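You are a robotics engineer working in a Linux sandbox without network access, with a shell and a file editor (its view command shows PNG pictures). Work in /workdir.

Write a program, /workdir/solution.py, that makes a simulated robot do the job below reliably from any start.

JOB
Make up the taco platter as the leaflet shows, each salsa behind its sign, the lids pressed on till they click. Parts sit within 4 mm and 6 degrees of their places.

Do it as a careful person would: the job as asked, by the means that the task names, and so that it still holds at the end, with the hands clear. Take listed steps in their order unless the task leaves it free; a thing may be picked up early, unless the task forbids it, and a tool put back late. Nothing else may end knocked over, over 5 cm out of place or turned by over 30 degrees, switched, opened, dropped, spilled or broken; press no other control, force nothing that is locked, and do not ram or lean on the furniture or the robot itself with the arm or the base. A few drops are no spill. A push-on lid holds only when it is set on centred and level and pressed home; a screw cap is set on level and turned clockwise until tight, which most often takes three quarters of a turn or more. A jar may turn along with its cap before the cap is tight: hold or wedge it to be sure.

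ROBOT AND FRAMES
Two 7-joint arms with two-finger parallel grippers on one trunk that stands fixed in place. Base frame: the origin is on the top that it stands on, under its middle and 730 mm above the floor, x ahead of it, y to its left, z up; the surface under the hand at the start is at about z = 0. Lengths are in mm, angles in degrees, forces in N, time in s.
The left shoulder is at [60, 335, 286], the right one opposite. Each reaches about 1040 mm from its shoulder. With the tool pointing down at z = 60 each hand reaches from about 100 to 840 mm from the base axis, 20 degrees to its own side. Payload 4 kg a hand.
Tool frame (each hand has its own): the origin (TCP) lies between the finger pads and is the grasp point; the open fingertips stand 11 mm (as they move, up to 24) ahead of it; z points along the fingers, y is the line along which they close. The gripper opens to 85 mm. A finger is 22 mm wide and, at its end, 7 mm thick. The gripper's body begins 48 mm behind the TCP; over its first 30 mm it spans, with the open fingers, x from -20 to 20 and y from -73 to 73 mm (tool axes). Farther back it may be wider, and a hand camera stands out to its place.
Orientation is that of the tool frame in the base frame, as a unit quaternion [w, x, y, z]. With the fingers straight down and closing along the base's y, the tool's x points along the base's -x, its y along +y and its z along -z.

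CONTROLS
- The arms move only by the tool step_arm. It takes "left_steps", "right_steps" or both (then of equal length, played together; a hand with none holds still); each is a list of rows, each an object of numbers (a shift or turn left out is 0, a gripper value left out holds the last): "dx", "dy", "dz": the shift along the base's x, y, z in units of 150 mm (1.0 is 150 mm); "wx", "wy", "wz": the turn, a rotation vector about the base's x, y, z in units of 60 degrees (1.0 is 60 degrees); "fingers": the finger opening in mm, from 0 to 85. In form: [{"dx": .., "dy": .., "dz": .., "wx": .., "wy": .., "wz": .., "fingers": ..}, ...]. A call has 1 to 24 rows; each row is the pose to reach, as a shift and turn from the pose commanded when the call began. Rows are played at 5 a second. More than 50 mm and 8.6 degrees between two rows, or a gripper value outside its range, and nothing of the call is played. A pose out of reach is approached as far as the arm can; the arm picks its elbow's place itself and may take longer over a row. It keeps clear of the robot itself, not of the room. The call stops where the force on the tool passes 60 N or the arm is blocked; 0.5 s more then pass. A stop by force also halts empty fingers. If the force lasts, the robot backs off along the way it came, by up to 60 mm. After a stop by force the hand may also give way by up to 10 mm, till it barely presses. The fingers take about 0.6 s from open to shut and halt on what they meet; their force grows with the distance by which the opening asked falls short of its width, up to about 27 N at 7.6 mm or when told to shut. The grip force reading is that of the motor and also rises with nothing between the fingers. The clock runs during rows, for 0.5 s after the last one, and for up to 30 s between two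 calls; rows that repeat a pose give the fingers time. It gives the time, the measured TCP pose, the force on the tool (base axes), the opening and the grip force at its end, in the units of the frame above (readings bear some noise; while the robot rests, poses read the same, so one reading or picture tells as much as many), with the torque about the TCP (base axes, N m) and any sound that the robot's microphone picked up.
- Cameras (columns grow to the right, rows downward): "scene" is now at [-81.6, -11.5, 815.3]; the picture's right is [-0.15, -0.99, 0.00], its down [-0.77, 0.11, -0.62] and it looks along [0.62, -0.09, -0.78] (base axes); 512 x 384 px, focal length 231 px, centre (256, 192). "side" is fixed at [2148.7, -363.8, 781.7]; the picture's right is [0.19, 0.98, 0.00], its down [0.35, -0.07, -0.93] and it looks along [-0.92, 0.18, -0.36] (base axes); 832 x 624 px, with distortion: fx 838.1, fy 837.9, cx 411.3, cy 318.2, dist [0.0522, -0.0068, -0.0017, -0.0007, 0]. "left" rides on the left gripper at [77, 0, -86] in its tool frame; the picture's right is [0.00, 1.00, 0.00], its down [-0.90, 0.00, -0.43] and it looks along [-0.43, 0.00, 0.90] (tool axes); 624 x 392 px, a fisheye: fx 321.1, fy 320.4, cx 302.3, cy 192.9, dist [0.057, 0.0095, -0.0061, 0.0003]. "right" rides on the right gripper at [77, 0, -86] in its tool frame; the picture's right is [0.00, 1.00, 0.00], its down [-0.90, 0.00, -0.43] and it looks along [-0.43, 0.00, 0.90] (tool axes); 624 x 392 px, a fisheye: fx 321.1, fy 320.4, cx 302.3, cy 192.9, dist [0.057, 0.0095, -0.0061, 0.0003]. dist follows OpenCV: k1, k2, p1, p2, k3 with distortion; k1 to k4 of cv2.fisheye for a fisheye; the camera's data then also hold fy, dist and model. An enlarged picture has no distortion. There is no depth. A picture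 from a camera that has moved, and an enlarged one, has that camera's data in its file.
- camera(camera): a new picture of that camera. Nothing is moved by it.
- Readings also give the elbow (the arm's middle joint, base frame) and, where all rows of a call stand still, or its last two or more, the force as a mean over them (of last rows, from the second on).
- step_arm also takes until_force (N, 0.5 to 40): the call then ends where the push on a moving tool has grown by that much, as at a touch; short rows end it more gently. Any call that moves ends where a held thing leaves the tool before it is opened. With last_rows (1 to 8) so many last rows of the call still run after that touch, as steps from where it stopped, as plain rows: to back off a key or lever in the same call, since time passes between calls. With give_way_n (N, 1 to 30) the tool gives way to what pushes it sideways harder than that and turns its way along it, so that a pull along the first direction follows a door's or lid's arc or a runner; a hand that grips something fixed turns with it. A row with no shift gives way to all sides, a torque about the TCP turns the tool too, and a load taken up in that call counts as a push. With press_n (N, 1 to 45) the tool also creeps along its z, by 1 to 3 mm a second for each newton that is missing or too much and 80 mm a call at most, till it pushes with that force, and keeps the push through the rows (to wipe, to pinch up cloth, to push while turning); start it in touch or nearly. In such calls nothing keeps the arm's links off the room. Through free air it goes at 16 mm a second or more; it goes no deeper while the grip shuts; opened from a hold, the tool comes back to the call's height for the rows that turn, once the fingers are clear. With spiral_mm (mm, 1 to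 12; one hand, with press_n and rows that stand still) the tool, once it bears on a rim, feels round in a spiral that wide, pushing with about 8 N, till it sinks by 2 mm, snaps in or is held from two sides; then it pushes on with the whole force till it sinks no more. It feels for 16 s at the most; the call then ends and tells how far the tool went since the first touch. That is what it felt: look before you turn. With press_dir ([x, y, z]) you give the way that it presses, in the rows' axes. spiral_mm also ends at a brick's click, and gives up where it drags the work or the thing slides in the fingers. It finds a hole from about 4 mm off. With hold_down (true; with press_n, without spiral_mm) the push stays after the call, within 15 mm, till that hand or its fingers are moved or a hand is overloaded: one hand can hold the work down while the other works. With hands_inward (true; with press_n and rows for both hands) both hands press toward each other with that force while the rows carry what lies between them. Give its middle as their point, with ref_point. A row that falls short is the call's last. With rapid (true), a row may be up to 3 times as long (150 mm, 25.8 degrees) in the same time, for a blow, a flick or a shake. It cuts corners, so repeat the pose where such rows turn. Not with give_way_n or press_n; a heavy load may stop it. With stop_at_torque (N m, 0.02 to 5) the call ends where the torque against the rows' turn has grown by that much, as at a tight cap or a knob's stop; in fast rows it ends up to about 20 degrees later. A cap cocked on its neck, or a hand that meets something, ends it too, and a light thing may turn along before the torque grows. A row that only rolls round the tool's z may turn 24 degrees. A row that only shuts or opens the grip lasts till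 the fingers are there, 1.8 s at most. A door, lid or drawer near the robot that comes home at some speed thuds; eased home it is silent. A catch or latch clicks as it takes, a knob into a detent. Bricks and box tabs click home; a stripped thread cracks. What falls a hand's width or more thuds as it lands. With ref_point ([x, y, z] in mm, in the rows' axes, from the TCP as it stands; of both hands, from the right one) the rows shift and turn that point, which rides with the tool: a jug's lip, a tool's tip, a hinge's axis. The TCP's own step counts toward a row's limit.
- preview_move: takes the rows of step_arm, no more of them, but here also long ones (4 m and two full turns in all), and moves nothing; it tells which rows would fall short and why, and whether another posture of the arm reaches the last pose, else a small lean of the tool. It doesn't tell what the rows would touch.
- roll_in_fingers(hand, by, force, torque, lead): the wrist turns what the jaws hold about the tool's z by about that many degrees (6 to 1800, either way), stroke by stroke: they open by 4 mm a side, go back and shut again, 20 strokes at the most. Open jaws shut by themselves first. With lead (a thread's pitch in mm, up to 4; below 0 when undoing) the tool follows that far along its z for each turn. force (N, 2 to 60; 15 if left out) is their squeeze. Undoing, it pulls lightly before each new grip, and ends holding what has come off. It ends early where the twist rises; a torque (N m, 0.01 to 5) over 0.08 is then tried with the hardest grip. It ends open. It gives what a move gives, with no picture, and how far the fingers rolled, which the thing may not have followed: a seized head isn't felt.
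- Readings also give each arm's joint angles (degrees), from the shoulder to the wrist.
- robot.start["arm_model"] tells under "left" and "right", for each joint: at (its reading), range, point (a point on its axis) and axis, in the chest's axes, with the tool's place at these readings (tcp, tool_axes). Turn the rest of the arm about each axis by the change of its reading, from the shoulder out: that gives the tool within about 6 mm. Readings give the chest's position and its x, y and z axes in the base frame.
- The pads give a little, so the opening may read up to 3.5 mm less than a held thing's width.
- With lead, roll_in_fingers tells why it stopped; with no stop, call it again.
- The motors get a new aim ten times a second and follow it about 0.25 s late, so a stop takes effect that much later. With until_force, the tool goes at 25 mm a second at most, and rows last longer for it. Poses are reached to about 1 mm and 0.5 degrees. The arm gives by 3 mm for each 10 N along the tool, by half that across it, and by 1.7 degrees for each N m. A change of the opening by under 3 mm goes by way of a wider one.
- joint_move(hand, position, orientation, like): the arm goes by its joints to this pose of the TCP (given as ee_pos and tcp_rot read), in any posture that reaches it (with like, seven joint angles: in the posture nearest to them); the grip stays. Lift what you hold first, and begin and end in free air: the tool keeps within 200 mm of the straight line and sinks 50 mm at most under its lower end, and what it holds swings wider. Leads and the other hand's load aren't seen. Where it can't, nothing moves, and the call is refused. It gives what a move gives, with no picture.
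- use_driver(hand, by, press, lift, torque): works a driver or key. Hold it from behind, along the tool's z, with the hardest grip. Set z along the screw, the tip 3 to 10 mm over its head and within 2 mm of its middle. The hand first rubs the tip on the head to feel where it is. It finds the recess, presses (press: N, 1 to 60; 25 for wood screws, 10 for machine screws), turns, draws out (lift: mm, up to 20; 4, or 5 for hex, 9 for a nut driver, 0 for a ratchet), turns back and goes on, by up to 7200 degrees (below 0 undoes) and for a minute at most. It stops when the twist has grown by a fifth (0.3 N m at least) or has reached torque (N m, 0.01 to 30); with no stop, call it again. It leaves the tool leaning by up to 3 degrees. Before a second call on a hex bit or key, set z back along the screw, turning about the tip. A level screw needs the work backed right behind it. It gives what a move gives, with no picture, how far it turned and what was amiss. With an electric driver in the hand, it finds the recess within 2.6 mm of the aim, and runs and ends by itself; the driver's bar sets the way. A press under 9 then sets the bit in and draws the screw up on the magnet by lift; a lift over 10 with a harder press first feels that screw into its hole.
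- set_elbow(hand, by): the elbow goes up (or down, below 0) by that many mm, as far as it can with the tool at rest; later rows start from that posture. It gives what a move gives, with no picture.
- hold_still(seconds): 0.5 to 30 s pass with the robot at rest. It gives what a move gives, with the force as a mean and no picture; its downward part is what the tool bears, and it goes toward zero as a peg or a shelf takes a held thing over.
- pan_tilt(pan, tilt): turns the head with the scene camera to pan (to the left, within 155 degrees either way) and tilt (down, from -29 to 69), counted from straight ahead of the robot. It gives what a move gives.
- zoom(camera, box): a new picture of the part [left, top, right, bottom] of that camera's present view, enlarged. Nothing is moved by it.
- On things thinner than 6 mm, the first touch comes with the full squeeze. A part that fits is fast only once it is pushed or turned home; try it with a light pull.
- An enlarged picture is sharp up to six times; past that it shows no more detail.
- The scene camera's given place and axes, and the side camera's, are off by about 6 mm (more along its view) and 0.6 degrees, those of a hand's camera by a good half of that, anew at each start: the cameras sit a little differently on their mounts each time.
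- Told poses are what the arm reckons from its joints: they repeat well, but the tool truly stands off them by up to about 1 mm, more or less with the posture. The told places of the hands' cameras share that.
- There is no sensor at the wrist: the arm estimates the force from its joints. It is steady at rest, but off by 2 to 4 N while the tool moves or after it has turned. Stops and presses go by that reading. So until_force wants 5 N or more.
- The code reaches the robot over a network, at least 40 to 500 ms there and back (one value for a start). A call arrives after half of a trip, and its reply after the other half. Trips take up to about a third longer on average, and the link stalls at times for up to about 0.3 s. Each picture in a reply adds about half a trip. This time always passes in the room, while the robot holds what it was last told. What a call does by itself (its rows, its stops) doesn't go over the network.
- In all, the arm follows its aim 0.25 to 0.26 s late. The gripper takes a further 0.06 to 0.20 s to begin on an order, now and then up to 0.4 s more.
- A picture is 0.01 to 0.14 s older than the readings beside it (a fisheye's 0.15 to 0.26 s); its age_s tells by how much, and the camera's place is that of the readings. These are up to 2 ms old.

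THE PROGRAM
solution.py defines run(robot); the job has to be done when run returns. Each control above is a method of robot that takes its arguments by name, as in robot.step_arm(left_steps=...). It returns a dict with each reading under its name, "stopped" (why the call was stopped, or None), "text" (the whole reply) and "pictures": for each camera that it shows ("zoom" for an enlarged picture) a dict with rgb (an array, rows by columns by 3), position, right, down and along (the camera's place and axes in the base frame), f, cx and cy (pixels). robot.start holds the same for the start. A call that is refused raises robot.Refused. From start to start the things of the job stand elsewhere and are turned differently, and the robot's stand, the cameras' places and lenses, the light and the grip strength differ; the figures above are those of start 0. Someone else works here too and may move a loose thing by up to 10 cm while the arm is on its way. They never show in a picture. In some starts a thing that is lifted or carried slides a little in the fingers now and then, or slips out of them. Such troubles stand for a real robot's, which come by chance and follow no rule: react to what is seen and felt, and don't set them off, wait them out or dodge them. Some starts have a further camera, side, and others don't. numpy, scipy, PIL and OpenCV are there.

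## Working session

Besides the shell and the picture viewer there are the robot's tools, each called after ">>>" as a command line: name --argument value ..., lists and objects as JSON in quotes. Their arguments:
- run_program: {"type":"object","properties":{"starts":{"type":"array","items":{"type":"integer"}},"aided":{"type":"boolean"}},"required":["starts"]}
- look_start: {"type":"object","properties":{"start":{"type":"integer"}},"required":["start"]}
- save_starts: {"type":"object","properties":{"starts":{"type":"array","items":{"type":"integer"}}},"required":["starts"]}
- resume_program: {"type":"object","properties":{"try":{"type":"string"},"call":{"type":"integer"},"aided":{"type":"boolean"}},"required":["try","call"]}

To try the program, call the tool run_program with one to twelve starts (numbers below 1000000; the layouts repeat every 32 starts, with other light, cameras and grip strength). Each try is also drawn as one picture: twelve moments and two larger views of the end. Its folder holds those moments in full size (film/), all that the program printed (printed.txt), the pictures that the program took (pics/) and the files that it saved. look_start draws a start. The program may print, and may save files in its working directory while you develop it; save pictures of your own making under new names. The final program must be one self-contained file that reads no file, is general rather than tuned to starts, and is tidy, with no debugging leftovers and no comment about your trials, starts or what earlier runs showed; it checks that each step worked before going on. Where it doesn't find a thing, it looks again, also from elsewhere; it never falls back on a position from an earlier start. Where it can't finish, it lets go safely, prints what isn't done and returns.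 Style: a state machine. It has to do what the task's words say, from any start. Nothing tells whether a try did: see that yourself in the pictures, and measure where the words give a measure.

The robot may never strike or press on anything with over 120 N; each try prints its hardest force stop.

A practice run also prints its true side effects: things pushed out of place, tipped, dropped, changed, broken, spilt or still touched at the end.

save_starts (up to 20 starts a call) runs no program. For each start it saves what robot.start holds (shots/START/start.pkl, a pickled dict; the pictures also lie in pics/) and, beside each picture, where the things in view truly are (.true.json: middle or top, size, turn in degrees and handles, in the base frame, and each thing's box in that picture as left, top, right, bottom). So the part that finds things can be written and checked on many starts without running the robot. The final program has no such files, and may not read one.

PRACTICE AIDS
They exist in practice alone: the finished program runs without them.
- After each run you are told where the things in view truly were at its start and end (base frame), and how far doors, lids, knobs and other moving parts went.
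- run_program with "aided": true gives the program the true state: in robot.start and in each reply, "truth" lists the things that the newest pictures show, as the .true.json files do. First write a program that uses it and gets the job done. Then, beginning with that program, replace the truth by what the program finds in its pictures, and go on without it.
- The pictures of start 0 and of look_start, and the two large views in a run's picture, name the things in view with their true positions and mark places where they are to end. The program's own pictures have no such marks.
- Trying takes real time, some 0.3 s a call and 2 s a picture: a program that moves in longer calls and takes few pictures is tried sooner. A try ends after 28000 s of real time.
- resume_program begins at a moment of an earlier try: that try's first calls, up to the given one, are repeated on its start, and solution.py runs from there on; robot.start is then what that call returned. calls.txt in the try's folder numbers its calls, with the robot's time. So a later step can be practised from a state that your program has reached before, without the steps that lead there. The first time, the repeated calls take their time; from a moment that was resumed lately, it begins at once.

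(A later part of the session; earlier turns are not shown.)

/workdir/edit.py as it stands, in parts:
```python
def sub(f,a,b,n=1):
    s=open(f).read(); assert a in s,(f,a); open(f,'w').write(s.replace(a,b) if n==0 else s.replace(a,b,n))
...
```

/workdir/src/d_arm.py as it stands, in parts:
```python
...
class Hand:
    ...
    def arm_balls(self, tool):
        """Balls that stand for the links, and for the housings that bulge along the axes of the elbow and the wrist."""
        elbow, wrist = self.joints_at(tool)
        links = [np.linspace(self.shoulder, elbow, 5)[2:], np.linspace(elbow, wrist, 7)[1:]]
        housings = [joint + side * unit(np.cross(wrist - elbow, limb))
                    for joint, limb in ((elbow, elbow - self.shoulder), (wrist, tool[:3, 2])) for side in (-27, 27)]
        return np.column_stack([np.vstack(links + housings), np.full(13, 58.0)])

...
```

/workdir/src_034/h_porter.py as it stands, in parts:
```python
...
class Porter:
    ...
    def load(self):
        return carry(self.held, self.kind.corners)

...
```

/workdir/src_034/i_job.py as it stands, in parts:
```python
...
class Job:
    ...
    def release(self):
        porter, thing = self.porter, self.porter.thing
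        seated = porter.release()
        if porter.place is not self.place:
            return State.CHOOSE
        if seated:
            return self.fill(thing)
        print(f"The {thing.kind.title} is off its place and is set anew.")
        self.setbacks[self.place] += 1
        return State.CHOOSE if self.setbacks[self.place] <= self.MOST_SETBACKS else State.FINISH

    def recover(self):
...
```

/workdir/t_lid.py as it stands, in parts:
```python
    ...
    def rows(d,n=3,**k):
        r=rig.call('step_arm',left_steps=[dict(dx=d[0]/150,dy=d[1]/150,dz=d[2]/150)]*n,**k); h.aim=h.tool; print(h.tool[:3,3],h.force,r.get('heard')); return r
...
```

```bash
cd /workdir && cat > w1.py <<'EOF'
import pickle,numpy as np,glob,re
from scipy.spatial.transform import Rotation as R
from scipy.optimize import least_squares
np.set_printoptions(suppress=True,precision=1,linewidth=200)
s=pickle.load(open('shots/17/start.pkl','rb'))
def fk(side,j):
    m=s['arm_model'][side]; P=np.array(m['point'],float); A=np.array(m['axis'],float); tcp=np.array(m['tcp'],float)
    d=np.array(j)-np.array(m['at'])
    for i in range(7):
        r=R.from_rotvec(A[i]*d[i],degrees=True).as_matrix(); p=P[i].copy()
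        P[i+1:]=(P[i+1:]-p)@r.T+p; A[i+1:]=A[i+1:]@r.T; tcp=(tcp-p)@r.T+p
    c=np.array(s['chest position'])
    return P+c,A,tcp+c
num=lambda t:np.array([float(v) for v in re.findall(r'-?\d+\.?\d*',t)])
for d in sorted(glob.glob('runs/*/log.txt')):
    try: b=num([l for l in open(d.replace('log','dbg')) if l.startswith('  board')][0].split(']')[0])
    except Exception: continue
    wall=b[1]-575; rows=[]
    for l in open(d):
        w=l.split()
        if w[2]!='step_arm' or w[3]!='r': continue
        tcp=num(l.split('} ')[1].split(']')[0]); elb=num(l.split('elb ')[1].split(']')[0]); j=num(l.split(' j ')[1].split(']')[0])
        if min(tcp[1],elb[1])-wall>190: continue
        def res(x):
            P,A,t=fk('right',j+x); return np.r_[(t-tcp)/2,(P[3]-elb)/3,x/0.3]
        P,A,t=fk('right',j)
        if min(P[5][1],P[3][1])-wall>105: continue
        x=least_squares(res,np.zeros(7),max_nfev=4).x; P,A,t=fk('right',j+x)
        rows.append((round(P[5][1]-wall),round(P[3][1]-wall),w[0],round(A[5][1],2),'blocked' in l))
    if rows: print(d[5:-8],'wrist',sorted(rows)[:4],'elbow',sorted(rows,key=lambda r:r[1])[:2])
EOF
python w1.py | sed 's/np.float64//g' | cut -c1-260
```

```text
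023_start35 wrist [(91, 192, '128', (0.92), False), (91, 192, '130', (0.92), False), (106, 190, '134', (0.93), False), (106, 190, '135', (0.93), False)] elbow [(106, 190, '134', (0.93), False), (106, 190, '135', (0.93), False)]
023_start50 wrist [(74, 112, '271', (0.98), False), (74, 112, '272', (0.98), False), (76, 127, '270', (0.98), False), (77, 127, '268', (0.98), False)] elbow [(74, 112, '271', (0.98), False), (74, 112, '272', (0.98), False)]
023_start62 wrist [(87, 188, '124', (0.94), False), (89, 178, '121', (0.94), False), (89, 181, '116', (0.94), False), (89, 181, '118', (0.94), False)] elbow [(90, 178, '119', (0.94), False), (90, 178, '120', (0.94), False)]
029_start48 wrist [(133, 103, '53', (0.53), False), (133, 103, '54', (0.53), False)] elbow [(133, 103, '53', (0.53), False), (133, 103, '54', (0.53), False)]
029_start67 wrist [(89, 195, '120', (0.91), False), (89, 195, '122', (0.91), False), (107, 195, '126', (0.93), False), (107, 195, '127', (0.93), False)] elbow [(89, 195, '120', (0.91), False), (89, 195, '122', (0.91), False)]
030_start55 wrist [(74, 185, '208', (0.93), False), (75, 165, '271', (0.94), False), (75, 172, '205', (0.94), False), (75, 172, '207', (0.94), False)] elbow [(77, 103, '264', (0.99), False), (77, 148, '268', (0.95), False)]
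032_start64 wrist [(86, 192, '176', (0.92), False), (86, 196, '182', (0.92), False), (87, 192, '178', (0.92), False), (90, 188, '179', (0.92), False)] elbow [(90, 188, '179', (0.92), False), (90, 188, '181', (0.92), False)]
032_start71 wrist [(86, 165, '145', (0.96), False), (88, 164, '141', (0.96), False), (89, 164, '139', (0.96), False), (90, 156, '142', (0.96), False)] elbow [(90, 156, '142', (0.96), False), (90, 156, '144', (0.96), False)]
032_start72 wrist [(82, 152, '192', (0.96), False), (83, 138, '189', (0.97), False), (83, 138, '191', (0.97), False), (84, 150, '186', (0.97), False)] elbow [(83, 138, '189', (0.97), False), (83, 138, '191', (0.97), False)]
032_start74 wrist [(74, 153, '178', (0.93), False), (74, 153, '180', (0.93), False), (76, 130, '181', (0.94), False), (76, 130, '182', (0.94), False)] elbow [(76, 130, '181', (0.94), False), (76, 130, '182', (0.94), False)]
032_start75 wrist [(69, 129, '167', (0.95), False), (71, 111, '168', (0.95), False), (71, 111, '170', (0.95), False), (73, 104, '164', (0.98), False)] elbow [(73, 104, '164', (0.98), False), (71, 111, '168', (0.95), False)]
035_start113 wrist [(72, 150, '174', (0.95), True), (75, 154, '161', (0.96), False), (75, 154, '162', (0.96), True), (76, 154, '173', (0.95), False)] elbow [(100, 144, '165', (0.99), False), (72, 150, '174', (0.95), True)]
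035_start120 wrist [(75, 138, '158', (0.97), False), (75, 138, '160', (0.97), False), (75, 140, '157', (0.97), False), (77, 142, '161', (0.97), False)] elbow [(75, 138, '158', (0.97), False), (75, 138, '160', (0.97), False)]
```

```bash
cd /workdir && sed -i 's/for side in (-27, 27)\]/for side in (-23, 23)]/' src/d_arm.py && python build.py harness.py t_job.py
```

```text
2494 lines
```

>>> run_program --starts '[145,116,121,122,123,127]' --aided false

```text
start 145: the program ran to its end; ended at 813 s after 460 calls; force stops 0; side effects: none; picture: runs/036_start145/film.png
truly, at the start (base frame, mm): serving board middle [624.0, -44.0, 28.0], turned 90.0 degrees; steel taco rack middle [388.0, -415.0, 28.0], turned -64.0 degrees; black salsa rail middle [439.0, -45.0, 19.0], turned 90.0 degrees; beef taco middle [667.0, -532.0, 33.0], turned -44.0 degrees; beef taco middle [666.0, -364.0, 38.0], turned 90.0 degrees; beef taco middle [666.0, -284.0, 38.0], turned 90.0 degrees; lime half middle [561.0, -472.0, 24.0], turned 147.0 degrees; lime half middle [541.0, -350.0, 24.0], turned 90.0 degrees; red salsa cup middle [613.0, 191.0, 33.0], turned 90.0 degrees; red salsa sign middle [607.0, 371.0, 34.0], turned 90.0 degrees; green salsa cup middle [706.0, 203.0, 33.0], turned 173.0 degrees; green salsa sign middle [457.0, 370.0, 34.0], turned 90.0 degrees; orange salsa cup middle [612.0, 279.0, 33.0], turned 90.0 degrees; orange salsa sign middle [682.0, 371.0, 34.0], turned 90.0 degrees; white salsa cup middle [729.0, 280.0, 33.0], turned 81.0 degrees; white salsa sign middle [532.0, 370.0, 34.0], turned 90.0 degrees
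truly, at the end (base frame, mm): serving board middle [624.0, -44.0, 28.0], turned 90.0 degrees; steel taco rack middle [577.0, -87.0, 44.0], turned -90.0 degrees; black salsa rail middle [677.0, -45.0, 35.0], turned 90.0 degrees; beef taco middle [576.0, -154.0, 57.0], turned -90.0 degrees; beef taco middle [575.0, -87.0, 57.0], turned 90.0 degrees; beef taco middle [577.0, -21.0, 57.0], turned 90.0 degrees; lime half middle [544.0, 83.0, 40.0], turned -153.0 degrees; lime half middle [606.0, 84.0, 40.0], turned 120.0 degrees; red salsa cup middle [678.0, -156.0, 49.0], turned 60.0 degrees; red salsa sign middle [724.0, -156.0, 50.0], turned 90.0 degrees; green salsa cup middle [678.0, -83.0, 49.0], turned 159.0 degrees; green salsa sign middle [724.0, -81.0, 50.0], turned -90.0 degrees; orange salsa cup middle [678.0, -8.0, 49.0], turned 60.0 degrees; orange salsa sign middle [723.0, -7.0, 50.0], turned 91.0 degrees; white salsa cup middle [676.0, 67.0, 49.0], turned 50.0 degrees; white salsa sign middle [723.0, 67.0, 50.0], turned 90.0 degrees
The platter is made up.
t 812 calls 460 cpu 73 real 1253 MB 345

start 116: the program ran to its end; ended at 918 s after 509 calls; force stops 0; side effects: none; picture: runs/036_start116/film.png
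truly, at the start (base frame, mm): serving board middle [626.0, 74.0, 28.0], turned 90.0 degrees; steel taco rack middle [442.0, -251.0, 28.0], turned 90.0 degrees; black salsa rail middle [441.0, 74.0, 19.0], turned 90.0 degrees; beef taco middle [667.0, -326.0, 38.0], turned 90.0 degrees; beef taco middle [612.0, -245.0, 38.0], turned -89.0 degrees; beef taco middle [667.0, -166.0, 38.0], turned 90.0 degrees; lime half middle [593.0, -406.0, 12.0], turned 155.0 degrees; lime half middle [355.0, -271.0, 12.0], turned 52.0 degrees; red salsa cup middle [560.0, 577.0, 21.0], turned -10.0 degrees; red salsa sign middle [610.0, 489.0, 34.0], turned 90.0 degrees; green salsa cup middle [620.0, 394.0, 33.0], turned 73.0 degrees; green salsa sign middle [460.0, 489.0, 34.0], turned 90.0 degrees; orange salsa cup middle [351.0, 415.0, 21.0], turned -116.0 degrees; orange salsa sign middle [685.0, 489.0, 34.0], turned 90.0 degrees; white salsa cup middle [735.0, 556.0, 27.0], turned 115.0 degrees; white salsa sign middle [535.0, 489.0, 34.0], turned 90.0 degrees
truly, at the end (base frame, mm): serving board middle [626.0, 74.0, 28.0], turned 90.0 degrees; steel taco rack middle [579.0, 32.0, 44.0], turned 90.0 degrees; black salsa rail middle [678.0, 74.0, 35.0], turned 90.0 degrees; beef taco middle [579.0, -34.0, 57.0], turned 90.0 degrees; beef taco middle [579.0, 30.0, 57.0], turned -89.0 degrees; beef taco middle [578.0, 99.0, 57.0], turned 90.0 degrees; lime half middle [546.0, 202.0, 40.0], turned -70.0 degrees; lime half middle [608.0, 202.0, 40.0], turned -157.0 degrees; red salsa cup middle [680.0, -37.0, 49.0], turned 140.0 degrees; red salsa sign middle [726.0, -37.0, 50.0], turned 90.0 degrees; green salsa cup middle [679.0, 38.0, 49.0], turned 43.0 degrees;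 green salsa sign middle [726.0, 38.0, 50.0], turned 90.0 degrees; orange salsa cup middle [678.0, 111.0, 49.0], turned 115.0 degrees; orange salsa sign middle [726.0, 111.0, 50.0], turned 91.0 degrees; white salsa cup middle [678.0, 184.0, 49.0], turned -51.0 degrees; white salsa sign middle [725.0, 185.0, 50.0], turned 90.0 degrees
Second look: the white cup is not seen where it was.
red sign @ 372: Setback in PUT: the left arm was stopped (stopped in row 2 (left hand): the held thing left the tool; the commanded pose is now the measured one).
orange sign @ 428: Setback in TAKE: the left arm was stopped (stopped in row 9 (left hand): the held thing left the tool; the commanded pose is now the measured one).
The white sign is off its place and is set anew.
The platter is made up.
t 918 calls 509 cpu 84 real 1392 MB 359

start 121: the program ran to its end; ended at 850 s after 459 calls; force stops 0; side effects: none; picture: runs/036_start121/film.png
truly, at the start (base frame, mm): serving board middle [565.0, -25.0, 28.0], turned 90.0 degrees; steel taco rack middle [313.0, -380.0, 27.0], turned -115.0 degrees; black salsa rail middle [380.0, -25.0, 19.0], turned 90.0 degrees; beef taco middle [588.0, -524.0, 26.0], turned 79.0 degrees; beef taco middle [605.0, -345.0, 38.0], turned 90.0 degrees; beef taco middle [605.0, -265.0, 38.0], turned 90.0 degrees; lime half middle [496.0, -435.0, 24.0], turned 163.0 degrees; lime half middle [467.0, -339.0, 24.0], turned 27.0 degrees; red salsa cup middle [542.0, 262.0, 33.0], turned -71.0 degrees; red salsa sign middle [550.0, 390.0, 34.0], turned 90.0 degrees; green salsa cup middle [642.0, 476.0, 21.0], turned -49.0 degrees; green salsa sign middle [400.0, 390.0, 34.0], turned 90.0 degrees; orange salsa cup middle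 [663.0, 259.0, 33.0], turned -151.0 degrees; orange salsa sign middle [625.0, 390.0, 34.0], turned 90.0 degrees; white salsa cup middle [536.0, 470.0, 21.0], turned -80.0 degrees; white salsa sign middle [475.0, 390.0, 34.0], turned 90.0 degrees
truly, at the end (base frame, mm): serving board middle [565.0, -25.0, 28.0], turned 90.0 degrees; steel taco rack middle [516.0, -67.0, 44.0], turned -90.0 degrees; black salsa rail middle [618.0, -25.0, 35.0], turned 90.0 degrees; beef taco middle [516.0, -133.0, 57.0], turned 90.0 degrees; beef taco middle [516.0, -67.0, 57.0], turned 90.0 degrees; beef taco middle [516.0, 0.0, 57.0], turned 90.0 degrees; lime half middle [485.0, 103.0, 40.0], turned -137.0 degrees; lime half middle [547.0, 103.0, 40.0], turned 72.0 degrees; red salsa cup middle [619.0, -136.0, 49.0], turned -101.0 degrees; red salsa sign middle [665.0, -136.0, 50.0], turned 90.0 degrees; green salsa cup middle [618.0, -61.0, 49.0], turned 86.0 degrees; green salsa sign middle [665.0, -61.0, 50.0], turned -90.0 degrees; orange salsa cup middle [618.0, 13.0, 49.0], turned 179.0 degrees; orange salsa sign middle [665.0, 12.0, 50.0], turned 90.0 degrees; white salsa cup middle [617.0, 87.0, 49.0], turned -65.0 degrees; white salsa sign middle [665.0, 86.0, 50.0], turned 90.0 degrees
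The green sign is off its place and is set anew.
The platter is made up.
t 850 calls 459 cpu 77 real 1231 MB 348

start 122: the program ran to its end; ended at 891 s after 480 calls; force stops 0; side effects: none; picture: runs/036_start122/film.png
truly, at the start (base frame, mm): serving board middle [665.0, -25.0, 28.0], turned 90.0 degrees; steel taco rack middle [400.0, -359.0, 26.0], turned 35.0 degrees; black salsa rail middle [480.0, -25.0, 19.0], turned 90.0 degrees; beef taco middle [664.0, -530.0, 22.0], turned 2.0 degrees; beef taco middle [705.0, -345.0, 38.0], turned 90.0 degrees; beef taco middle [705.0, -265.0, 38.0], turned 90.0 degrees; lime half middle [580.0, -446.0, 24.0], turned 2.0 degrees; lime half middle [586.0, -277.0, 24.0], turned -134.0 degrees; red salsa cup middle [699.0, 241.0, 33.0], turned 101.0 degrees; red salsa sign middle [650.0, 390.0, 34.0], turned 90.0 degrees; green salsa cup middle [710.0, 483.0, 21.0], turned 72.0 degrees; green salsa sign middle [500.0, 390.0, 34.0], turned 90.0 degrees; orange salsa cup middle [483.0, 465.0, 21.0], turned -8.0 degrees; orange salsa sign middle [725.0, 390.0, 34.0], turned 90.0 degrees; white salsa cup middle [774.0, 285.0, 33.0], turned 97.0 degrees; white salsa sign middle [575.0, 390.0, 34.0], turned 90.0 degrees
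truly, at the end (base frame, mm): serving board middle [665.0, -25.0, 28.0], turned 90.0 degrees; steel taco rack middle [617.0, -67.0, 44.0], turned 90.0 degrees; black salsa rail middle [717.0, -25.0, 35.0], turned 90.0 degrees; beef taco middle [616.0, -134.0, 57.0], turned -90.0 degrees; beef taco middle [617.0, -67.0, 57.0], turned 90.0 degrees; beef taco middle [616.0, -1.0, 57.0], turned 90.0 degrees; lime half middle [585.0, 103.0, 40.0], turned 61.0 degrees; lime half middle [647.0, 103.0, 40.0], turned -104.0 degrees; red salsa cup middle [718.0, -137.0, 49.0], turned 87.0 degrees; red salsa sign middle [765.0, -136.0, 50.0], turned 90.0 degrees; green salsa cup middle [718.0, -62.0, 49.0], turned -48.0 degrees; green salsa sign middle [765.0, -62.0, 50.0], turned 90.0 degrees; orange salsa cup middle [717.0, 11.0, 49.0], turned -98.0 degrees; orange salsa sign middle [765.0, 12.0, 50.0], turned 90.0 degrees; white salsa cup middle [717.0, 87.0, 49.0], turned 67.0 degrees; white salsa sign middle [765.0, 86.0, 50.0], turned 90.0 degrees
The white sign is off its place and is set anew.
The platter is made up.
t 891 calls 480 cpu 79 real 1344 MB 348

start 123: the program ran to its end; ended at 908 s after 554 calls; force stops 0; side effects: none; picture: runs/036_start123/film.png
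truly, at the start (base frame, mm): serving board middle [565.0, -25.0, 28.0], turned 90.0 degrees; steel taco rack middle [400.0, -337.0, 28.0], turned -91.0 degrees; black salsa rail middle [380.0, -25.0, 19.0], turned 90.0 degrees; beef taco middle [605.0, -425.0, 38.0], turned 90.0 degrees; beef taco middle [605.0, -345.0, 38.0], turned 90.0 degrees; beef taco middle [605.0, -265.0, 38.0], turned 90.0 degrees; lime half middle [299.0, -282.0, 12.0], turned 52.0 degrees; lime half middle [592.0, -505.0, 12.0], turned -172.0 degrees; red salsa cup middle [555.0, 210.0, 33.0], turned 90.0 degrees; red salsa sign middle [550.0, 390.0, 34.0], turned 90.0 degrees; green salsa cup middle [647.0, 249.0, 33.0], turned -90.0 degrees; green salsa sign middle [400.0, 390.0, 34.0], turned 90.0 degrees; orange salsa cup middle [350.0, 399.0, 33.0], turned -61.0 degrees; orange salsa sign middle [625.0, 390.0, 34.0], turned 90.0 degrees; white salsa cup middle [512.0, 478.0, 21.0], turned -81.0 degrees; white salsa sign middle [475.0, 390.0, 34.0], turned 90.0 degrees
truly, at the end (base frame, mm): serving board middle [565.0, -25.0, 28.0], turned 90.0 degrees; steel taco rack middle [517.0, -67.0, 44.0], turned -90.0 degrees; black salsa rail middle [618.0, -24.0, 35.0], turned 90.0 degrees; beef taco middle [517.0, -132.0, 57.0], turned 89.0 degrees; beef taco middle [517.0, -67.0, 57.0], turned 90.0 degrees; beef taco middle [517.0, -1.0, 57.0], turned 90.0 degrees; lime half middle [547.0, 103.0, 40.0], turned 171.0 degrees; lime half middle [485.0, 103.0, 40.0], turned -37.0 degrees; red salsa cup middle [619.0, -136.0, 49.0], turned 59.0 degrees; red salsa sign middle [665.0, -136.0, 50.0], turned 90.0 degrees; green salsa cup middle [619.0, -62.0, 49.0], turned -105.0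 degrees; green salsa sign middle [663.0, -62.0, 50.0], turned -90.0 degrees; orange salsa cup middle [618.0, 13.0, 49.0], turned -32.0 degrees; orange salsa sign middle [665.0, 12.0, 50.0], turned 90.0 degrees; white salsa cup middle [617.0, 88.0, 49.0], turned -51.0 degrees; white salsa sign middle [665.0, 87.0, 50.0], turned 90.0 degrees
taco 1 @ 96: Setback in TAKE: the right arm was stopped (stopped in row 9 (right hand): the held thing left the tool; the commanded pose is now the measured one).
lid of the white cup @ 356: Setback in TAKE: the fingers met something at the lid.
The orange sign is off its place and is set anew.
The white sign is off its place and is set anew.
The white sign is off its place and is set anew.
The white sign is off its place and is set anew.
The platter is made up.
t 908 calls 554 cpu 87 real 1428 MB 345

start 127: the program ran to its end; ended at 816 s after 506 calls; force stops 0; side effects: none; picture: runs/036_start127/film.png
truly, at the start (base frame, mm): serving board middle [679.0, -41.0, 28.0], turned 89.0 degrees; steel taco rack middle [438.0, -441.0, 28.0], turned -48.0 degrees; black salsa rail middle [494.0, -39.0, 19.0], turned 89.0 degrees; beef taco middle [715.0, -538.0, 33.0], turned 39.0 degrees; beef taco middle [716.0, -361.0, 38.0], turned 89.0 degrees; beef taco middle [717.0, -281.0, 38.0], turned 89.0 degrees; lime half middle [597.0, -520.0, 12.0], turned 154.0 degrees; lime half middle [518.0, -255.0, 24.0], turned 90.0 degrees; red salsa cup middle [667.0, 243.0, 33.0], turned 25.0 degrees; red salsa sign middle [668.0, 375.0, 34.0], turned 89.0 degrees; green salsa cup middle [770.0, 203.0, 33.0], turned 54.0 degrees; green salsa sign middle [518.0, 376.0, 34.0], turned 89.0 degrees; orange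 salsa cup middle [411.0, 315.0, 21.0], turned 169.0 degrees; orange salsa sign middle [743.0, 374.0, 34.0], turned 89.0 degrees; white salsa cup middle [757.0, 282.0, 33.0], turned 89.0 degrees; white salsa sign middle [593.0, 375.0, 34.0], turned 89.0 degrees
truly, at the end (base frame, mm): serving board middle [679.0, -41.0, 28.0], turned 89.0 degrees; steel taco rack middle [630.0, -82.0, 44.0], turned -91.0 degrees; black salsa rail middle [731.0, -41.0, 35.0], turned 90.0 degrees; beef taco middle [629.0, -148.0, 57.0], turned -91.0 degrees; beef taco middle [630.0, -82.0, 57.0], turned 89.0 degrees; beef taco middle [631.0, -16.0, 57.0], turned 89.0 degrees; lime half middle [601.0, 89.0, 40.0], turned -72.0 degrees; lime half middle [663.0, 87.0, 40.0], turned 105.0 degrees; red salsa cup middle [730.0, -154.0, 49.0], turned 9.0 degrees; red salsa sign middle [778.0, -152.0, 50.0], turned 89.0 degrees; green salsa cup middle [731.0, -78.0, 49.0], turned 38.0 degrees; green salsa sign middle [779.0, -78.0, 50.0], turned -91.0 degrees; orange salsa cup middle [732.0, -6.0, 49.0], turned -146.0 degrees; orange salsa sign middle [779.0, -5.0, 50.0], turned 89.0 degrees; white salsa cup middle [732.0, 70.0, 49.0], turned 60.0 degrees; white salsa sign middle [780.0, 70.0, 50.0], turned 90.0 degrees
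The red sign is off its place and is set anew.
The green sign is off its place and is set anew.
The platter is made up.
t 816 calls 506 cpu 78 real 1281 MB 349
```

```bash
cd /workdir; sed -n '/CHOOSE.*red sign/,$p' runs/036_start123/dbg.txt | grep -v "^  place\|^  width\|^TAKE\|^APPROACH\|^PUT\|^RELEASE" | cut -c1-150
```

```text
CHOOSE @ 380 t 653 red sign cpu 0.1
  measure 382 red sign [ 1.   0.2  0.   0.  -0.  -0.3] merit 0.54 
  measure 385 red sign [ 0.1 -0.5 -0.  -0.  -0.  -0. ] merit 0.54 
  grip left lean 26.0 cost 3.5 0.0 0.0 9.0 9.0 red sign
  load 393 [-0.6  0.1 -0.3 -0.4  1.2  0.1] sup 0.84 
  load 395 [ 0.3  0.   0.  -0.  -0.4  0. ] sup 0.95 
  seated [-0.1 -0.  -0.6] [1.  3.5 2.8] [-0.1 -0.  -0.6]  True
  measure 399 red sign [ 0.   0.2 -0.  -0.   0.6 -0.1] merit 0.51 
CHOOSE @ 399 t 683 green sign cpu 0.2
  measure 401 green sign [ 0.7 -0.7 -0.1 -0.   0.   0.1] merit 0.46 
  measure 404 green sign [ 0.1 -0.4 -0.1  0.   0.   0. ] merit 0.48 
  grip left lean -11.0 cost 4.5 0.0 180.0 9.0 6.0 green sign
  load 412 [-1.2  0.5  0.1 -0.2  0.9  0. ] sup 0.91 
  load 416 [-0.  0.  0.  0.  0.  0.] sup 0.56 
  seated [ 0.5 -0.7 -0.3] [-0.7  2.8  3.1] [ 0.5 -0.7 -0.3]  True
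  measure 421 green sign [ 0.  -0.3 -0.1  0.  -1.3 -0.1] merit 0.34 
CHOOSE @ 421 t 718 orange sign cpu 0.1
  measure 424 orange sign [ 0.4 -0.2 -0.   0.  -0.  -1. ] merit 0.54 
  measure 427 orange sign [ 0.2 -0.3 -0.2  0.   0.   0. ] merit 0.52 
  grip left lean 5.0 cost 1.6 0.0 0.0 9.0 6.0 orange sign
  load 436 [-0.5  0.5 -0.1 -0.1  0.3 -0. ] sup 0.96 
  load 438 [-0.1  0.1 -0.1  0.   0.1 -0. ] sup 0.96 
  seated [ 0.1 -0.2 -0.9] [0.  0.2 1.1] [ 0.1 -0.2 -0.9]  True
  measure 443 orange sign [-0.  -0.3 -0.1  0.  -7.1 -0. ] merit 0.33 
CHOOSE @ 443 t 754 orange sign cpu 0.1
  measure 445 orange sign [-0.  -1.2  0.   0.1 -0.7  0.2] merit 0.53 
  measure 448 orange sign [ 0.  -0.5 -0.   0.   0.5 -0. ] merit 0.52 
  grip left lean 16.0 cost 3.0 0.0 0.0 9.0 6.0 orange sign
  load 458 [ 0.3  0.3 -0.  -0.1 -0.4 -0.1] sup 0.95 
  load 460 [ 0.2  0.  -0.  -0.  -0.4 -0. ] sup 0.97 
  seated [-0.3 -0.2 -0.7] [-2.1 -0.8  0.3] [-0.3 -0.2 -0.7]  True
  measure 464 orange sign [-0.1  0.  -0.  -0.   0.7 -0. ] merit 0.50 
CHOOSE @ 464 t 781 white sign cpu 0.0
  measure 466 white sign [ 0.8 -0.7 -0.  -0.  -0.   0. ] merit 0.54 
  measure 469 white sign [-0.1 -0.3 -0.1 -0.   0.   0. ] merit 0.52 
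  grip left lean -0.0 cost 1.2 0.0 0.0 9.0 6.0 white sign
  load 476 [-0.1  0.4 -0.  -0.1  0.1 -0.1] sup 0.95 
  load 479 [-0.1  0.  -0.   0.   0.1  0. ] sup 0.97 
  seated [ 0.3 -0.3 -0.8] [ 2.6 -1.1  2.8] [ 0.3 -0.3 -0.8]  True
  measure 484 white sign [-0.  -0.1 -0.1  0.  -7.3 -0. ] merit 0.52 
CHOOSE @ 484 t 810 white sign cpu 0.1
  measure 486 white sign [ 0.  -1.3  0.   0.1  0.1  0.1] merit 0.54 
  measure 489 white sign [ 0.  -0.5 -0.   0.  -0.2 -0. ] merit 0.53 
  grip left lean 16.0 cost 2.9 0.0 0.0 9.0 6.0 white sign
  load 496 [ 0.8  0.4 -0.2 -0.1 -0.1 -0.1] sup 0.96 
  load 500 [-0.   0.1 -0.  -0.  -0.3  0. ] sup 0.98 
  seated [ 0.5  0.5 -0.8] [-2.  -0.4  1.5] [ 0.5  0.5 -0.8]  True
  measure 505 white sign [ 0.   0.4 -0.  -0.  -6.8 -0. ] merit 0.53 
CHOOSE @ 505 t 838 white sign cpu 0.1
  measure 507 white sign [ 0.  -1.2  0.   0.1 -0.4  0.2] merit 0.54 
  measure 510 white sign [ 0.  -0.6 -0.   0.  -0.1 -0. ] merit 0.53 
  grip left lean 16.0 cost 2.9 0.0 0.0 9.0 6.0 white sign
  load 517 [ 0.7  0.4 -0.2 -0.1 -0.  -0. ] sup 0.95 
  load 519 [ 0.1  0.1 -0.   0.  -0.4  0. ] sup 0.97 
  seated [-0.  -0.  -0.4] [ 0.9 -1.2  1.3] [-0.  -0.  -0.4]  True
  measure 525 white sign [-0.   0.2 -0.1 -0.  -7.7 -0. ] merit 0.53 
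CHOOSE @ 525 t 864 white sign cpu 0.1
  measure 527 white sign [ 0.  -1.3  0.   0.1  0.6  0.2] merit 0.54 
  measure 530 white sign [-0.  -0.6 -0.   0.  -0.2 -0. ] merit 0.53 
  grip left lean 16.0 cost 2.9 0.0 0.0 9.0 6.0 white sign
  load 538 [ 0.7  0.3 -0.2 -0.  -0.2 -0. ] sup 0.93 
  load 541 [ 0.   0.  -0.  -0.  -0.5  0. ] sup 0.97 
  seated [ 0.1  0.2 -0.4] [-1.8 -1.4  0.3] [ 0.1  0.2 -0.4]  True
  measure 546 white sign [-0.   0.6 -0.  -0.   0.9 -0.1] merit 0.53 
CHOOSE @ 546 t 891 None cpu 0.0
INSPECT @ 546 t 891
  measure 549 taco [ 0.2  0.1  0.2 -0.   0.  -0.1] merit 0.58 
  measure 549 taco [-0.1  0.1 -0.1  0.3  0.1 -0.1] merit 0.45 
  measure 549 red sign [-0.   0.1  0.   0.   0.2 -0.1] merit 0.51 
  measure 549 green sign [-0.   0.2  0.1 -0.   0.9 -0.1] merit 0.52 
  measure 552 taco [-0.3 -0.1 -0.1  0.4 -0.  -0.1] merit 0.42 
  measure 552 lime [-0.2 -0.  -0.   0.5  0.7 -0. ] merit 0.52 
  measure 552 lime [-0.2  0.4  0.1  0.5  0.4  0. ] merit 0.51 
  measure 552 orange sign [ 0.1 -0.1  0.   0.   0.1  0. ] merit 0.54 
  measure 552 white sign [ 0.  -0.2  0.  -0.  -0.1  0. ] merit 0.55 
FINISH @ 552 t 904
```

View /workdir/runs/036_start123/film.png

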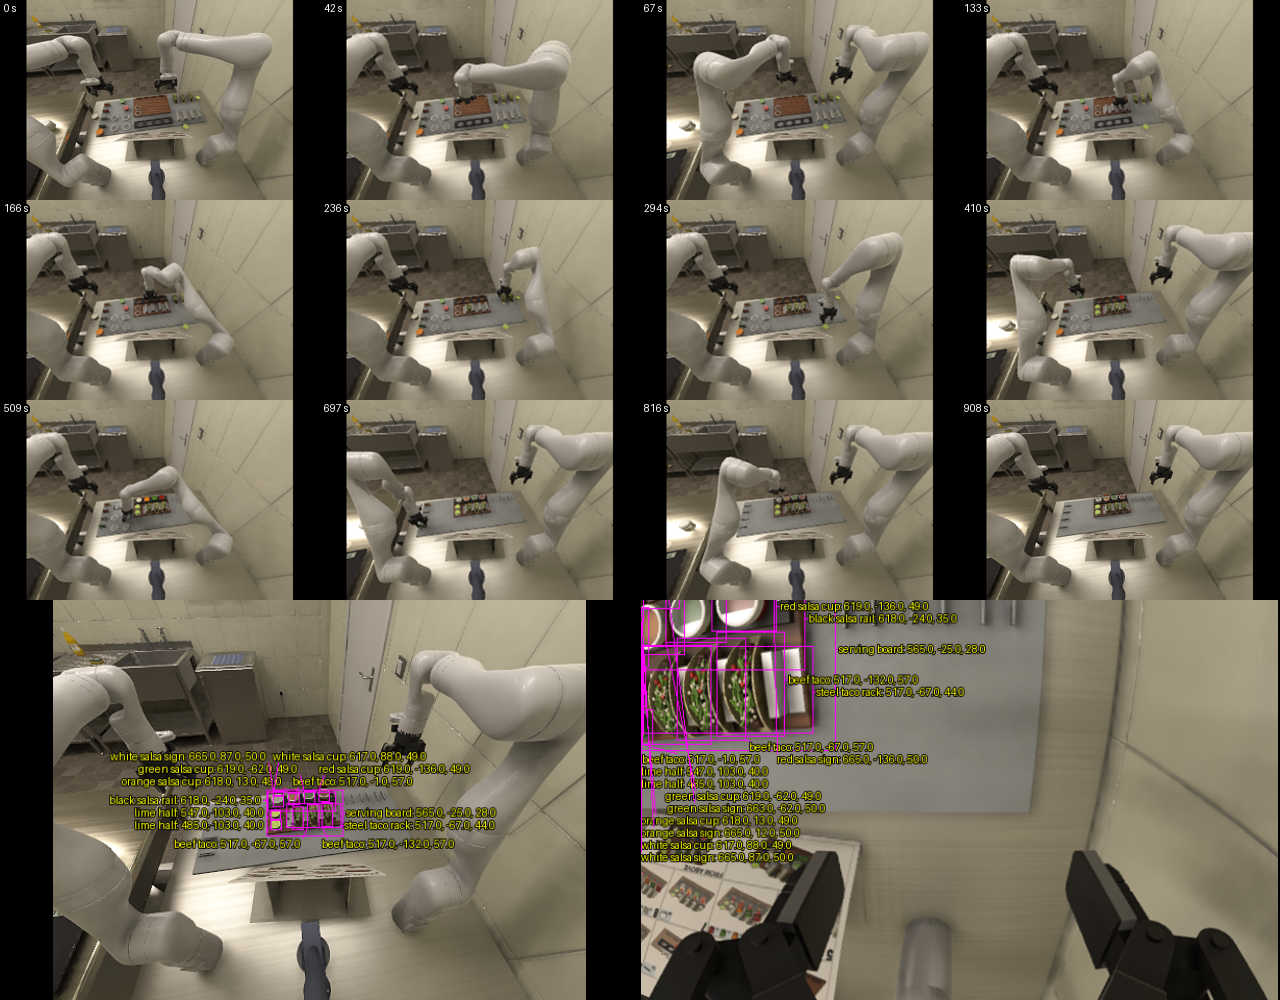

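```bash
cd /workdir && python - <<'EOF'
from edit import *
sub('src/i_job.py','''is off its place and is set anew.")
        self.setbacks[self.place] += 1
''','''is off its place and is set anew.")
        self.failed_grips[self.place].append(porter.grip)
        self.setbacks[self.place] += 1
''')
EOF
python build.py harness.py t_job.py; rm -rf runs/033_* runs/025_* runs/023_start{35,38}; df -h /workdir | tail -1
```

```text
2495 lines
/dev/vda        252G   12G   70G  15% /
```

>>> run_program --starts '[113,116,120,123,72,73]' --aided true

```text
start 113: the program ran to its end; ended at 892 s after 507 calls; force stops 0; side effects: none; picture: runs/037_start113/film.png
truly, at the start (base frame, mm): serving board middle [624.0, -44.0, 28.0], turned 90.0 degrees; steel taco rack middle [388.0, -415.0, 28.0], turned -64.0 degrees; black salsa rail middle [439.0, -45.0, 19.0], turned 90.0 degrees; beef taco middle [667.0, -532.0, 33.0], turned -44.0 degrees; beef taco middle [666.0, -364.0, 38.0], turned 90.0 degrees; beef taco middle [666.0, -284.0, 38.0], turned 90.0 degrees; lime half middle [561.0, -472.0, 24.0], turned 147.0 degrees; lime half middle [541.0, -350.0, 24.0], turned 90.0 degrees; red salsa cup middle [613.0, 191.0, 33.0], turned 90.0 degrees; red salsa sign middle [607.0, 371.0, 34.0], turned 90.0 degrees; green salsa cup middle [706.0, 203.0, 33.0], turned 173.0 degrees; green salsa sign middle [457.0, 370.0, 34.0], turned 90.0 degrees; orange salsa cup middle [612.0, 279.0, 33.0], turned 90.0 degrees; orange salsa sign middle [682.0, 371.0, 34.0], turned 90.0 degrees; white salsa cup middle [729.0, 280.0, 33.0], turned 81.0 degrees; white salsa sign middle [532.0, 370.0, 34.0], turned 90.0 degrees
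truly, at the end (base frame, mm): serving board middle [624.0, -44.0, 28.0], turned 90.0 degrees; steel taco rack middle [577.0, -86.0, 44.0], turned -90.0 degrees; black salsa rail middle [677.0, -44.0, 35.0], turned 90.0 degrees; beef taco middle [577.0, -151.0, 57.0], turned -91.0 degrees; beef taco middle [576.0, -86.0, 57.0], turned 90.0 degrees; beef taco middle [575.0, -20.0, 57.0], turned 90.0 degrees; lime half middle [543.0, 83.0, 40.0], turned -153.0 degrees; lime half middle [606.0, 83.0, 40.0], turned 120.0 degrees; red salsa cup middle [679.0, -155.0, 49.0], turned 59.0 degrees; red salsa sign middle [724.0, -155.0, 50.0], turned 90.0 degrees; green salsa cup middle [678.0, -82.0, 49.0], turned 160.0 degrees; green salsa sign middle [723.0, -81.0, 50.0], turned -90.0 degrees; orange salsa cup middle [678.0, -7.0, 49.0], turned 61.0 degrees; orange salsa sign middle [723.0, -7.0, 50.0], turned 91.0 degrees; white salsa cup middle [676.0, 68.0, 49.0], turned 51.0 degrees; white salsa sign middle [723.0, 67.0, 50.0], turned 90.0 degrees
rail @ 85: Setback in PUT: the right arm was stopped (stopped in row 7 (right hand): the held thing left the tool; the commanded pose is now the measured one).
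The platter is made up.
t 892 calls 507 cpu 78 real 1274 MB 349

start 116: the program ran to its end; ended at 866 s after 480 calls; force stops 0; side effects: none; picture: runs/037_start116/film.png
truly, at the start (base frame, mm): serving board middle [626.0, 74.0, 28.0], turned 90.0 degrees; steel taco rack middle [442.0, -251.0, 28.0], turned 90.0 degrees; black salsa rail middle [441.0, 74.0, 19.0], turned 90.0 degrees; beef taco middle [667.0, -326.0, 38.0], turned 90.0 degrees; beef taco middle [612.0, -245.0, 38.0], turned -89.0 degrees; beef taco middle [667.0, -166.0, 38.0], turned 90.0 degrees; lime half middle [593.0, -406.0, 12.0], turned 155.0 degrees; lime half middle [355.0, -271.0, 12.0], turned 52.0 degrees; red salsa cup middle [560.0, 577.0, 21.0], turned -10.0 degrees; red salsa sign middle [610.0, 489.0, 34.0], turned 90.0 degrees; green salsa cup middle [620.0, 394.0, 33.0], turned 73.0 degrees; green salsa sign middle [460.0, 489.0, 34.0], turned 90.0 degrees; orange salsa cup middle [351.0, 415.0, 21.0], turned -116.0 degrees; orange salsa sign middle [685.0, 489.0, 34.0], turned 90.0 degrees; white salsa cup middle [735.0, 556.0, 27.0], turned 115.0 degrees; white salsa sign middle [535.0, 489.0, 34.0], turned 90.0 degrees
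truly, at the end (base frame, mm): serving board middle [626.0, 74.0, 28.0], turned 90.0 degrees; steel taco rack middle [579.0, 32.0, 44.0], turned 90.0 degrees; black salsa rail middle [678.0, 74.0, 35.0], turned 90.0 degrees; beef taco middle [578.0, -35.0, 57.0], turned 90.0 degrees; beef taco middle [578.0, 32.0, 57.0], turned -90.0 degrees; beef taco middle [579.0, 98.0, 57.0], turned 90.0 degrees; lime half middle [546.0, 203.0, 40.0], turned -70.0 degrees; lime half middle [608.0, 202.0, 40.0], turned -156.0 degrees; red salsa cup middle [677.0, -36.0, 49.0], turned 141.0 degrees; red salsa sign middle [726.0, -36.0, 50.0], turned 90.0 degrees; green salsa cup middle [678.0, 38.0, 49.0], turned 46.0 degrees; green salsa sign middle [726.0, 38.0, 50.0], turned 90.0 degrees; orange salsa cup middle [678.0, 112.0, 49.0], turned 110.0 degrees; orange salsa sign middle [726.0, 111.0, 50.0], turned 91.0 degrees; white salsa cup middle [677.0, 184.0, 49.0], turned -54.0 degrees; white salsa sign middle [725.0, 185.0, 50.0], turned 90.0 degrees
Second look: the white cup is not seen where it was.
The platter is made up.
t 866 calls 480 cpu 74 real 1250 MB 360

start 120: the program ran to its end; ended at 827 s after 480 calls; force stops 0; side effects: none; picture: runs/037_start120/film.png
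truly, at the start (base frame, mm): serving board middle [665.0, 25.0, 28.0], turned 90.0 degrees; steel taco rack middle [490.0, -344.0, 28.0], turned 90.0 degrees; black salsa rail middle [480.0, 25.0, 19.0], turned 90.0 degrees; beef taco middle [708.0, -464.0, 34.0], turned 148.0 degrees; beef taco middle [705.0, -295.0, 38.0], turned 90.0 degrees; beef taco middle [705.0, -215.0, 38.0], turned 90.0 degrees; lime half middle [596.0, -458.0, 12.0], turned -17.0 degrees; lime half middle [392.0, -341.0, 12.0], turned -72.0 degrees; red salsa cup middle [655.0, 260.0, 33.0], turned 90.0 degrees; red salsa sign middle [650.0, 440.0, 34.0], turned 90.0 degrees; green salsa cup middle [740.0, 260.0, 33.0], turned 90.0 degrees; green salsa sign middle [500.0, 440.0, 34.0], turned 90.0 degrees; orange salsa cup middle [524.0, 535.0, 21.0], turned -132.0 degrees; orange salsa sign middle [725.0, 440.0, 34.0], turned 90.0 degrees; white salsa cup middle [680.0, 539.0, 21.0], turned 159.0 degrees; white salsa sign middle [575.0, 440.0, 34.0], turned 90.0 degrees
truly, at the end (base frame, mm): serving board middle [665.0, 25.0, 28.0], turned 90.0 degrees; steel taco rack middle [617.0, -17.0, 44.0], turned 90.0 degrees; black salsa rail middle [718.0, 25.0, 35.0], turned 90.0 degrees; beef taco middle [617.0, -84.0, 57.0], turned 90.0 degrees; beef taco middle [618.0, -17.0, 57.0], turned 90.0 degrees; beef taco middle [619.0, 48.0, 57.0], turned 92.0 degrees; lime half middle [585.0, 153.0, 40.0], turned 118.0 degrees; lime half middle [647.0, 153.0, 40.0], turned 59.0 degrees; red salsa cup middle [719.0, -87.0, 49.0], turned 60.0 degrees; red salsa sign middle [764.0, -86.0, 50.0], turned 90.0 degrees; green salsa cup middle [718.0, -14.0, 49.0], turned 60.0 degrees; green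 salsa sign middle [764.0, -11.0, 50.0], turned 90.0 degrees; orange salsa cup middle [717.0, 62.0, 49.0], turned 123.0 degrees; orange salsa sign middle [765.0, 62.0, 50.0], turned 90.0 degrees; white salsa cup middle [719.0, 135.0, 49.0], turned -22.0 degrees; white salsa sign middle [765.0, 136.0, 50.0], turned 90.0 degrees
rack @ 60: Setback in TAKE: the right arm was stopped (stopped in row 9 (right hand): the held thing left the tool; the commanded pose is now the measured one).
The platter is made up.
t 827 calls 480 cpu 76 real 1227 MB 350

start 123: the program ran to its end; ended at 827 s after 504 calls; force stops 0; side effects: none; picture: runs/037_start123/film.png
truly, at the start (base frame, mm): serving board middle [565.0, -25.0, 28.0], turned 90.0 degrees; steel taco rack middle [400.0, -337.0, 28.0], turned -91.0 degrees; black salsa rail middle [380.0, -25.0, 19.0], turned 90.0 degrees; beef taco middle [605.0, -425.0, 38.0], turned 90.0 degrees; beef taco middle [605.0, -345.0, 38.0], turned 90.0 degrees; beef taco middle [605.0, -265.0, 38.0], turned 90.0 degrees; lime half middle [299.0, -282.0, 12.0], turned 52.0 degrees; lime half middle [592.0, -505.0, 12.0], turned -172.0 degrees; red salsa cup middle [555.0, 210.0, 33.0], turned 90.0 degrees; red salsa sign middle [550.0, 390.0, 34.0], turned 90.0 degrees; green salsa cup middle [647.0, 249.0, 33.0], turned -90.0 degrees; green salsa sign middle [400.0, 390.0, 34.0], turned 90.0 degrees; orange salsa cup middle [350.0, 399.0, 33.0], turned -61.0 degrees; orange salsa sign middle [625.0, 390.0, 34.0], turned 90.0 degrees; white salsa cup middle [512.0, 478.0, 21.0], turned -81.0 degrees; white salsa sign middle [475.0, 390.0, 34.0], turned 90.0 degrees
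truly, at the end (base frame, mm): serving board middle [565.0, -25.0, 28.0], turned 90.0 degrees; steel taco rack middle [517.0, -67.0, 44.0], turned -90.0 degrees; black salsa rail middle [618.0, -25.0, 35.0], turned 90.0 degrees; beef taco middle [516.0, -134.0, 57.0], turned 90.0 degrees; beef taco middle [517.0, -66.0, 57.0], turned 90.0 degrees; beef taco middle [517.0, 0.0, 57.0], turned 90.0 degrees; lime half middle [547.0, 103.0, 40.0], turned 171.0 degrees; lime half middle [486.0, 103.0, 40.0], turned -37.0 degrees; red salsa cup middle [619.0, -136.0, 49.0], turned 59.0 degrees; red salsa sign middle [665.0, -136.0, 50.0], turned 90.0 degrees; green salsa cup middle [618.0, -62.0, 49.0], turned -106.0 degrees; green salsa sign middle [665.0, -62.0, 50.0], turned -90.0 degrees; orange salsa cup middle [618.0, 13.0, 49.0], turned 179.0 degrees; orange salsa sign middle [665.0, 12.0, 50.0], turned 90.0 degrees; white salsa cup middle [618.0, 86.0, 49.0], turned -51.0 degrees; white salsa sign middle [665.0, 86.0, 50.0], turned 90.0 degrees
The green sign is off its place and is set anew.
The green sign is off its place and is set anew.
The white sign is off its place and is set anew.
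The platter is made up.
t 827 calls 504 cpu 73 real 1232 MB 346

start 72: the program ran to its end; ended at 899 s after 545 calls; force stops 0; side effects: none; picture: runs/037_start72/film.png
truly, at the start (base frame, mm): serving board middle [565.0, -25.0, 28.0], turned 90.0 degrees; steel taco rack middle [356.0, -441.0, 28.0], turned -66.0 degrees; black salsa rail middle [380.0, -25.0, 19.0], turned 90.0 degrees; beef taco middle [605.0, -425.0, 38.0], turned 90.0 degrees; beef taco middle [605.0, -345.0, 38.0], turned 90.0 degrees; beef taco middle [605.0, -265.0, 38.0], turned 90.0 degrees; lime half middle [487.0, -361.0, 24.0], turned 7.0 degrees; lime half middle [598.0, -517.0, 12.0], turned 160.0 degrees; red salsa cup middle [508.0, 483.0, 21.0], turned -126.0 degrees; red salsa sign middle [550.0, 390.0, 34.0], turned 90.0 degrees; green salsa cup middle [682.0, 389.0, 33.0], turned 88.0 degrees; green salsa sign middle [400.0, 390.0, 34.0], turned 90.0 degrees; orange salsa cup middle [361.0, 467.0, 21.0], turned 106.0 degrees; orange salsa sign middle [625.0, 390.0, 34.0], turned 90.0 degrees; white salsa cup middle [622.0, 203.0, 33.0], turned 13.0 degrees; white salsa sign middle [475.0, 390.0, 34.0], turned 90.0 degrees
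truly, at the end (base frame, mm): serving board middle [565.0, -25.0, 28.0], turned 90.0 degrees; steel taco rack middle [517.0, -67.0, 44.0], turned -90.0 degrees; black salsa rail middle [617.0, -24.0, 35.0], turned 90.0 degrees; beef taco middle [517.0, -135.0, 57.0], turned 90.0 degrees; beef taco middle [517.0, -67.0, 57.0], turned 90.0 degrees; beef taco middle [518.0, -1.0, 57.0], turned 90.0 degrees; lime half middle [548.0, 103.0, 40.0], turned 52.0 degrees; lime half middle [484.0, 105.0, 40.0], turned 127.0 degrees; red salsa cup middle [616.0, -135.0, 49.0], turned 100.0 degrees; red salsa sign middle [665.0, -136.0, 50.0], turned 90.0 degrees; green salsa cup middle [618.0, -61.0, 49.0], turned 58.0 degrees; green salsa sign middle [664.0, -62.0, 50.0], turned -90.0 degrees; orange salsa cup middle [618.0, 12.0, 49.0], turned 121.0 degrees; orange salsa sign middle [665.0, 12.0, 50.0], turned 90.0 degrees; white salsa cup middle [617.0, 87.0, 49.0], turned -2.0 degrees; white salsa sign middle [665.0, 86.0, 50.0], turned 90.0 degrees
The green sign is off its place and is set anew.
The green sign is off its place and is set anew.
The green sign is off its place and is set anew.
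The orange sign is off its place and is set anew.
The platter is made up.
t 899 calls 545 cpu 76 real 1343 MB 345

start 73: the program ran to its end; ended at 1034 s after 546 calls; force stops 0; side effects: none; picture: runs/037_start73/film.png
truly, at the start (base frame, mm): serving board middle [615.0, -25.0, 28.0], turned 90.0 degrees; steel taco rack middle [344.0, -376.0, 25.0], turned 125.0 degrees; black salsa rail middle [430.0, -25.0, 19.0], turned 90.0 degrees; beef taco middle [655.0, -425.0, 38.0], turned 90.0 degrees; beef taco middle [655.0, -345.0, 38.0], turned 90.0 degrees; beef taco middle [655.0, -265.0, 38.0], turned 90.0 degrees; lime half middle [528.0, -444.0, 24.0], turned 3.0 degrees; lime half middle [544.0, -254.0, 24.0], turned -156.0 degrees; red salsa cup middle [605.0, 210.0, 33.0], turned 90.0 degrees; red salsa sign middle [600.0, 390.0, 34.0], turned 90.0 degrees; green salsa cup middle [690.0, 210.0, 33.0], turned 90.0 degrees; green salsa sign middle [450.0, 390.0, 34.0], turned 90.0 degrees; orange salsa cup middle [528.0, 464.0, 21.0], turned 159.0 degrees; orange salsa sign middle [675.0, 390.0, 34.0], turned 90.0 degrees; white salsa cup middle [678.0, 487.0, 21.0], turned 67.0 degrees; white salsa sign middle [525.0, 390.0, 34.0], turned 90.0 degrees
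truly, at the end (base frame, mm): serving board middle [615.0, -25.0, 28.0], turned 90.0 degrees; steel taco rack middle [566.0, -67.0, 44.0], turned 90.0 degrees; black salsa rail middle [668.0, -25.0, 35.0], turned 90.0 degrees; beef taco middle [567.0, -133.0, 57.0], turned 90.0 degrees; beef taco middle [567.0, -67.0, 57.0], turned 90.0 degrees; beef taco middle [567.0, 0.0, 57.0], turned 90.0 degrees; lime half middle [535.0, 103.0, 40.0], turned 63.0 degrees; lime half middle [597.0, 103.0, 40.0], turned -126.0 degrees; red salsa cup middle [668.0, -137.0, 49.0], turned 56.0 degrees; red salsa sign middle [715.0, -136.0, 50.0], turned 90.0 degrees; green salsa cup middle [669.0, -62.0, 49.0], turned 75.0 degrees; green salsa sign middle [715.0, -62.0, 50.0], turned -90.0 degrees; orange salsa cup middle [669.0, 13.0, 49.0], turned 173.0 degrees; orange salsa sign middle [715.0, 12.0, 50.0], turned 90.0 degrees; white salsa cup middle [669.0, 86.0, 49.0], turned 7.0 degrees; white salsa sign middle [715.0, 86.0, 50.0], turned 90.0 degrees
The red sign is off its place and is set anew.
The green sign is off its place and is set anew.
The green sign is off its place and is set anew.
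The orange sign is off its place and is set anew.
The platter is made up.
t 1034 calls 546 cpu 78 real 1436 MB 349
```

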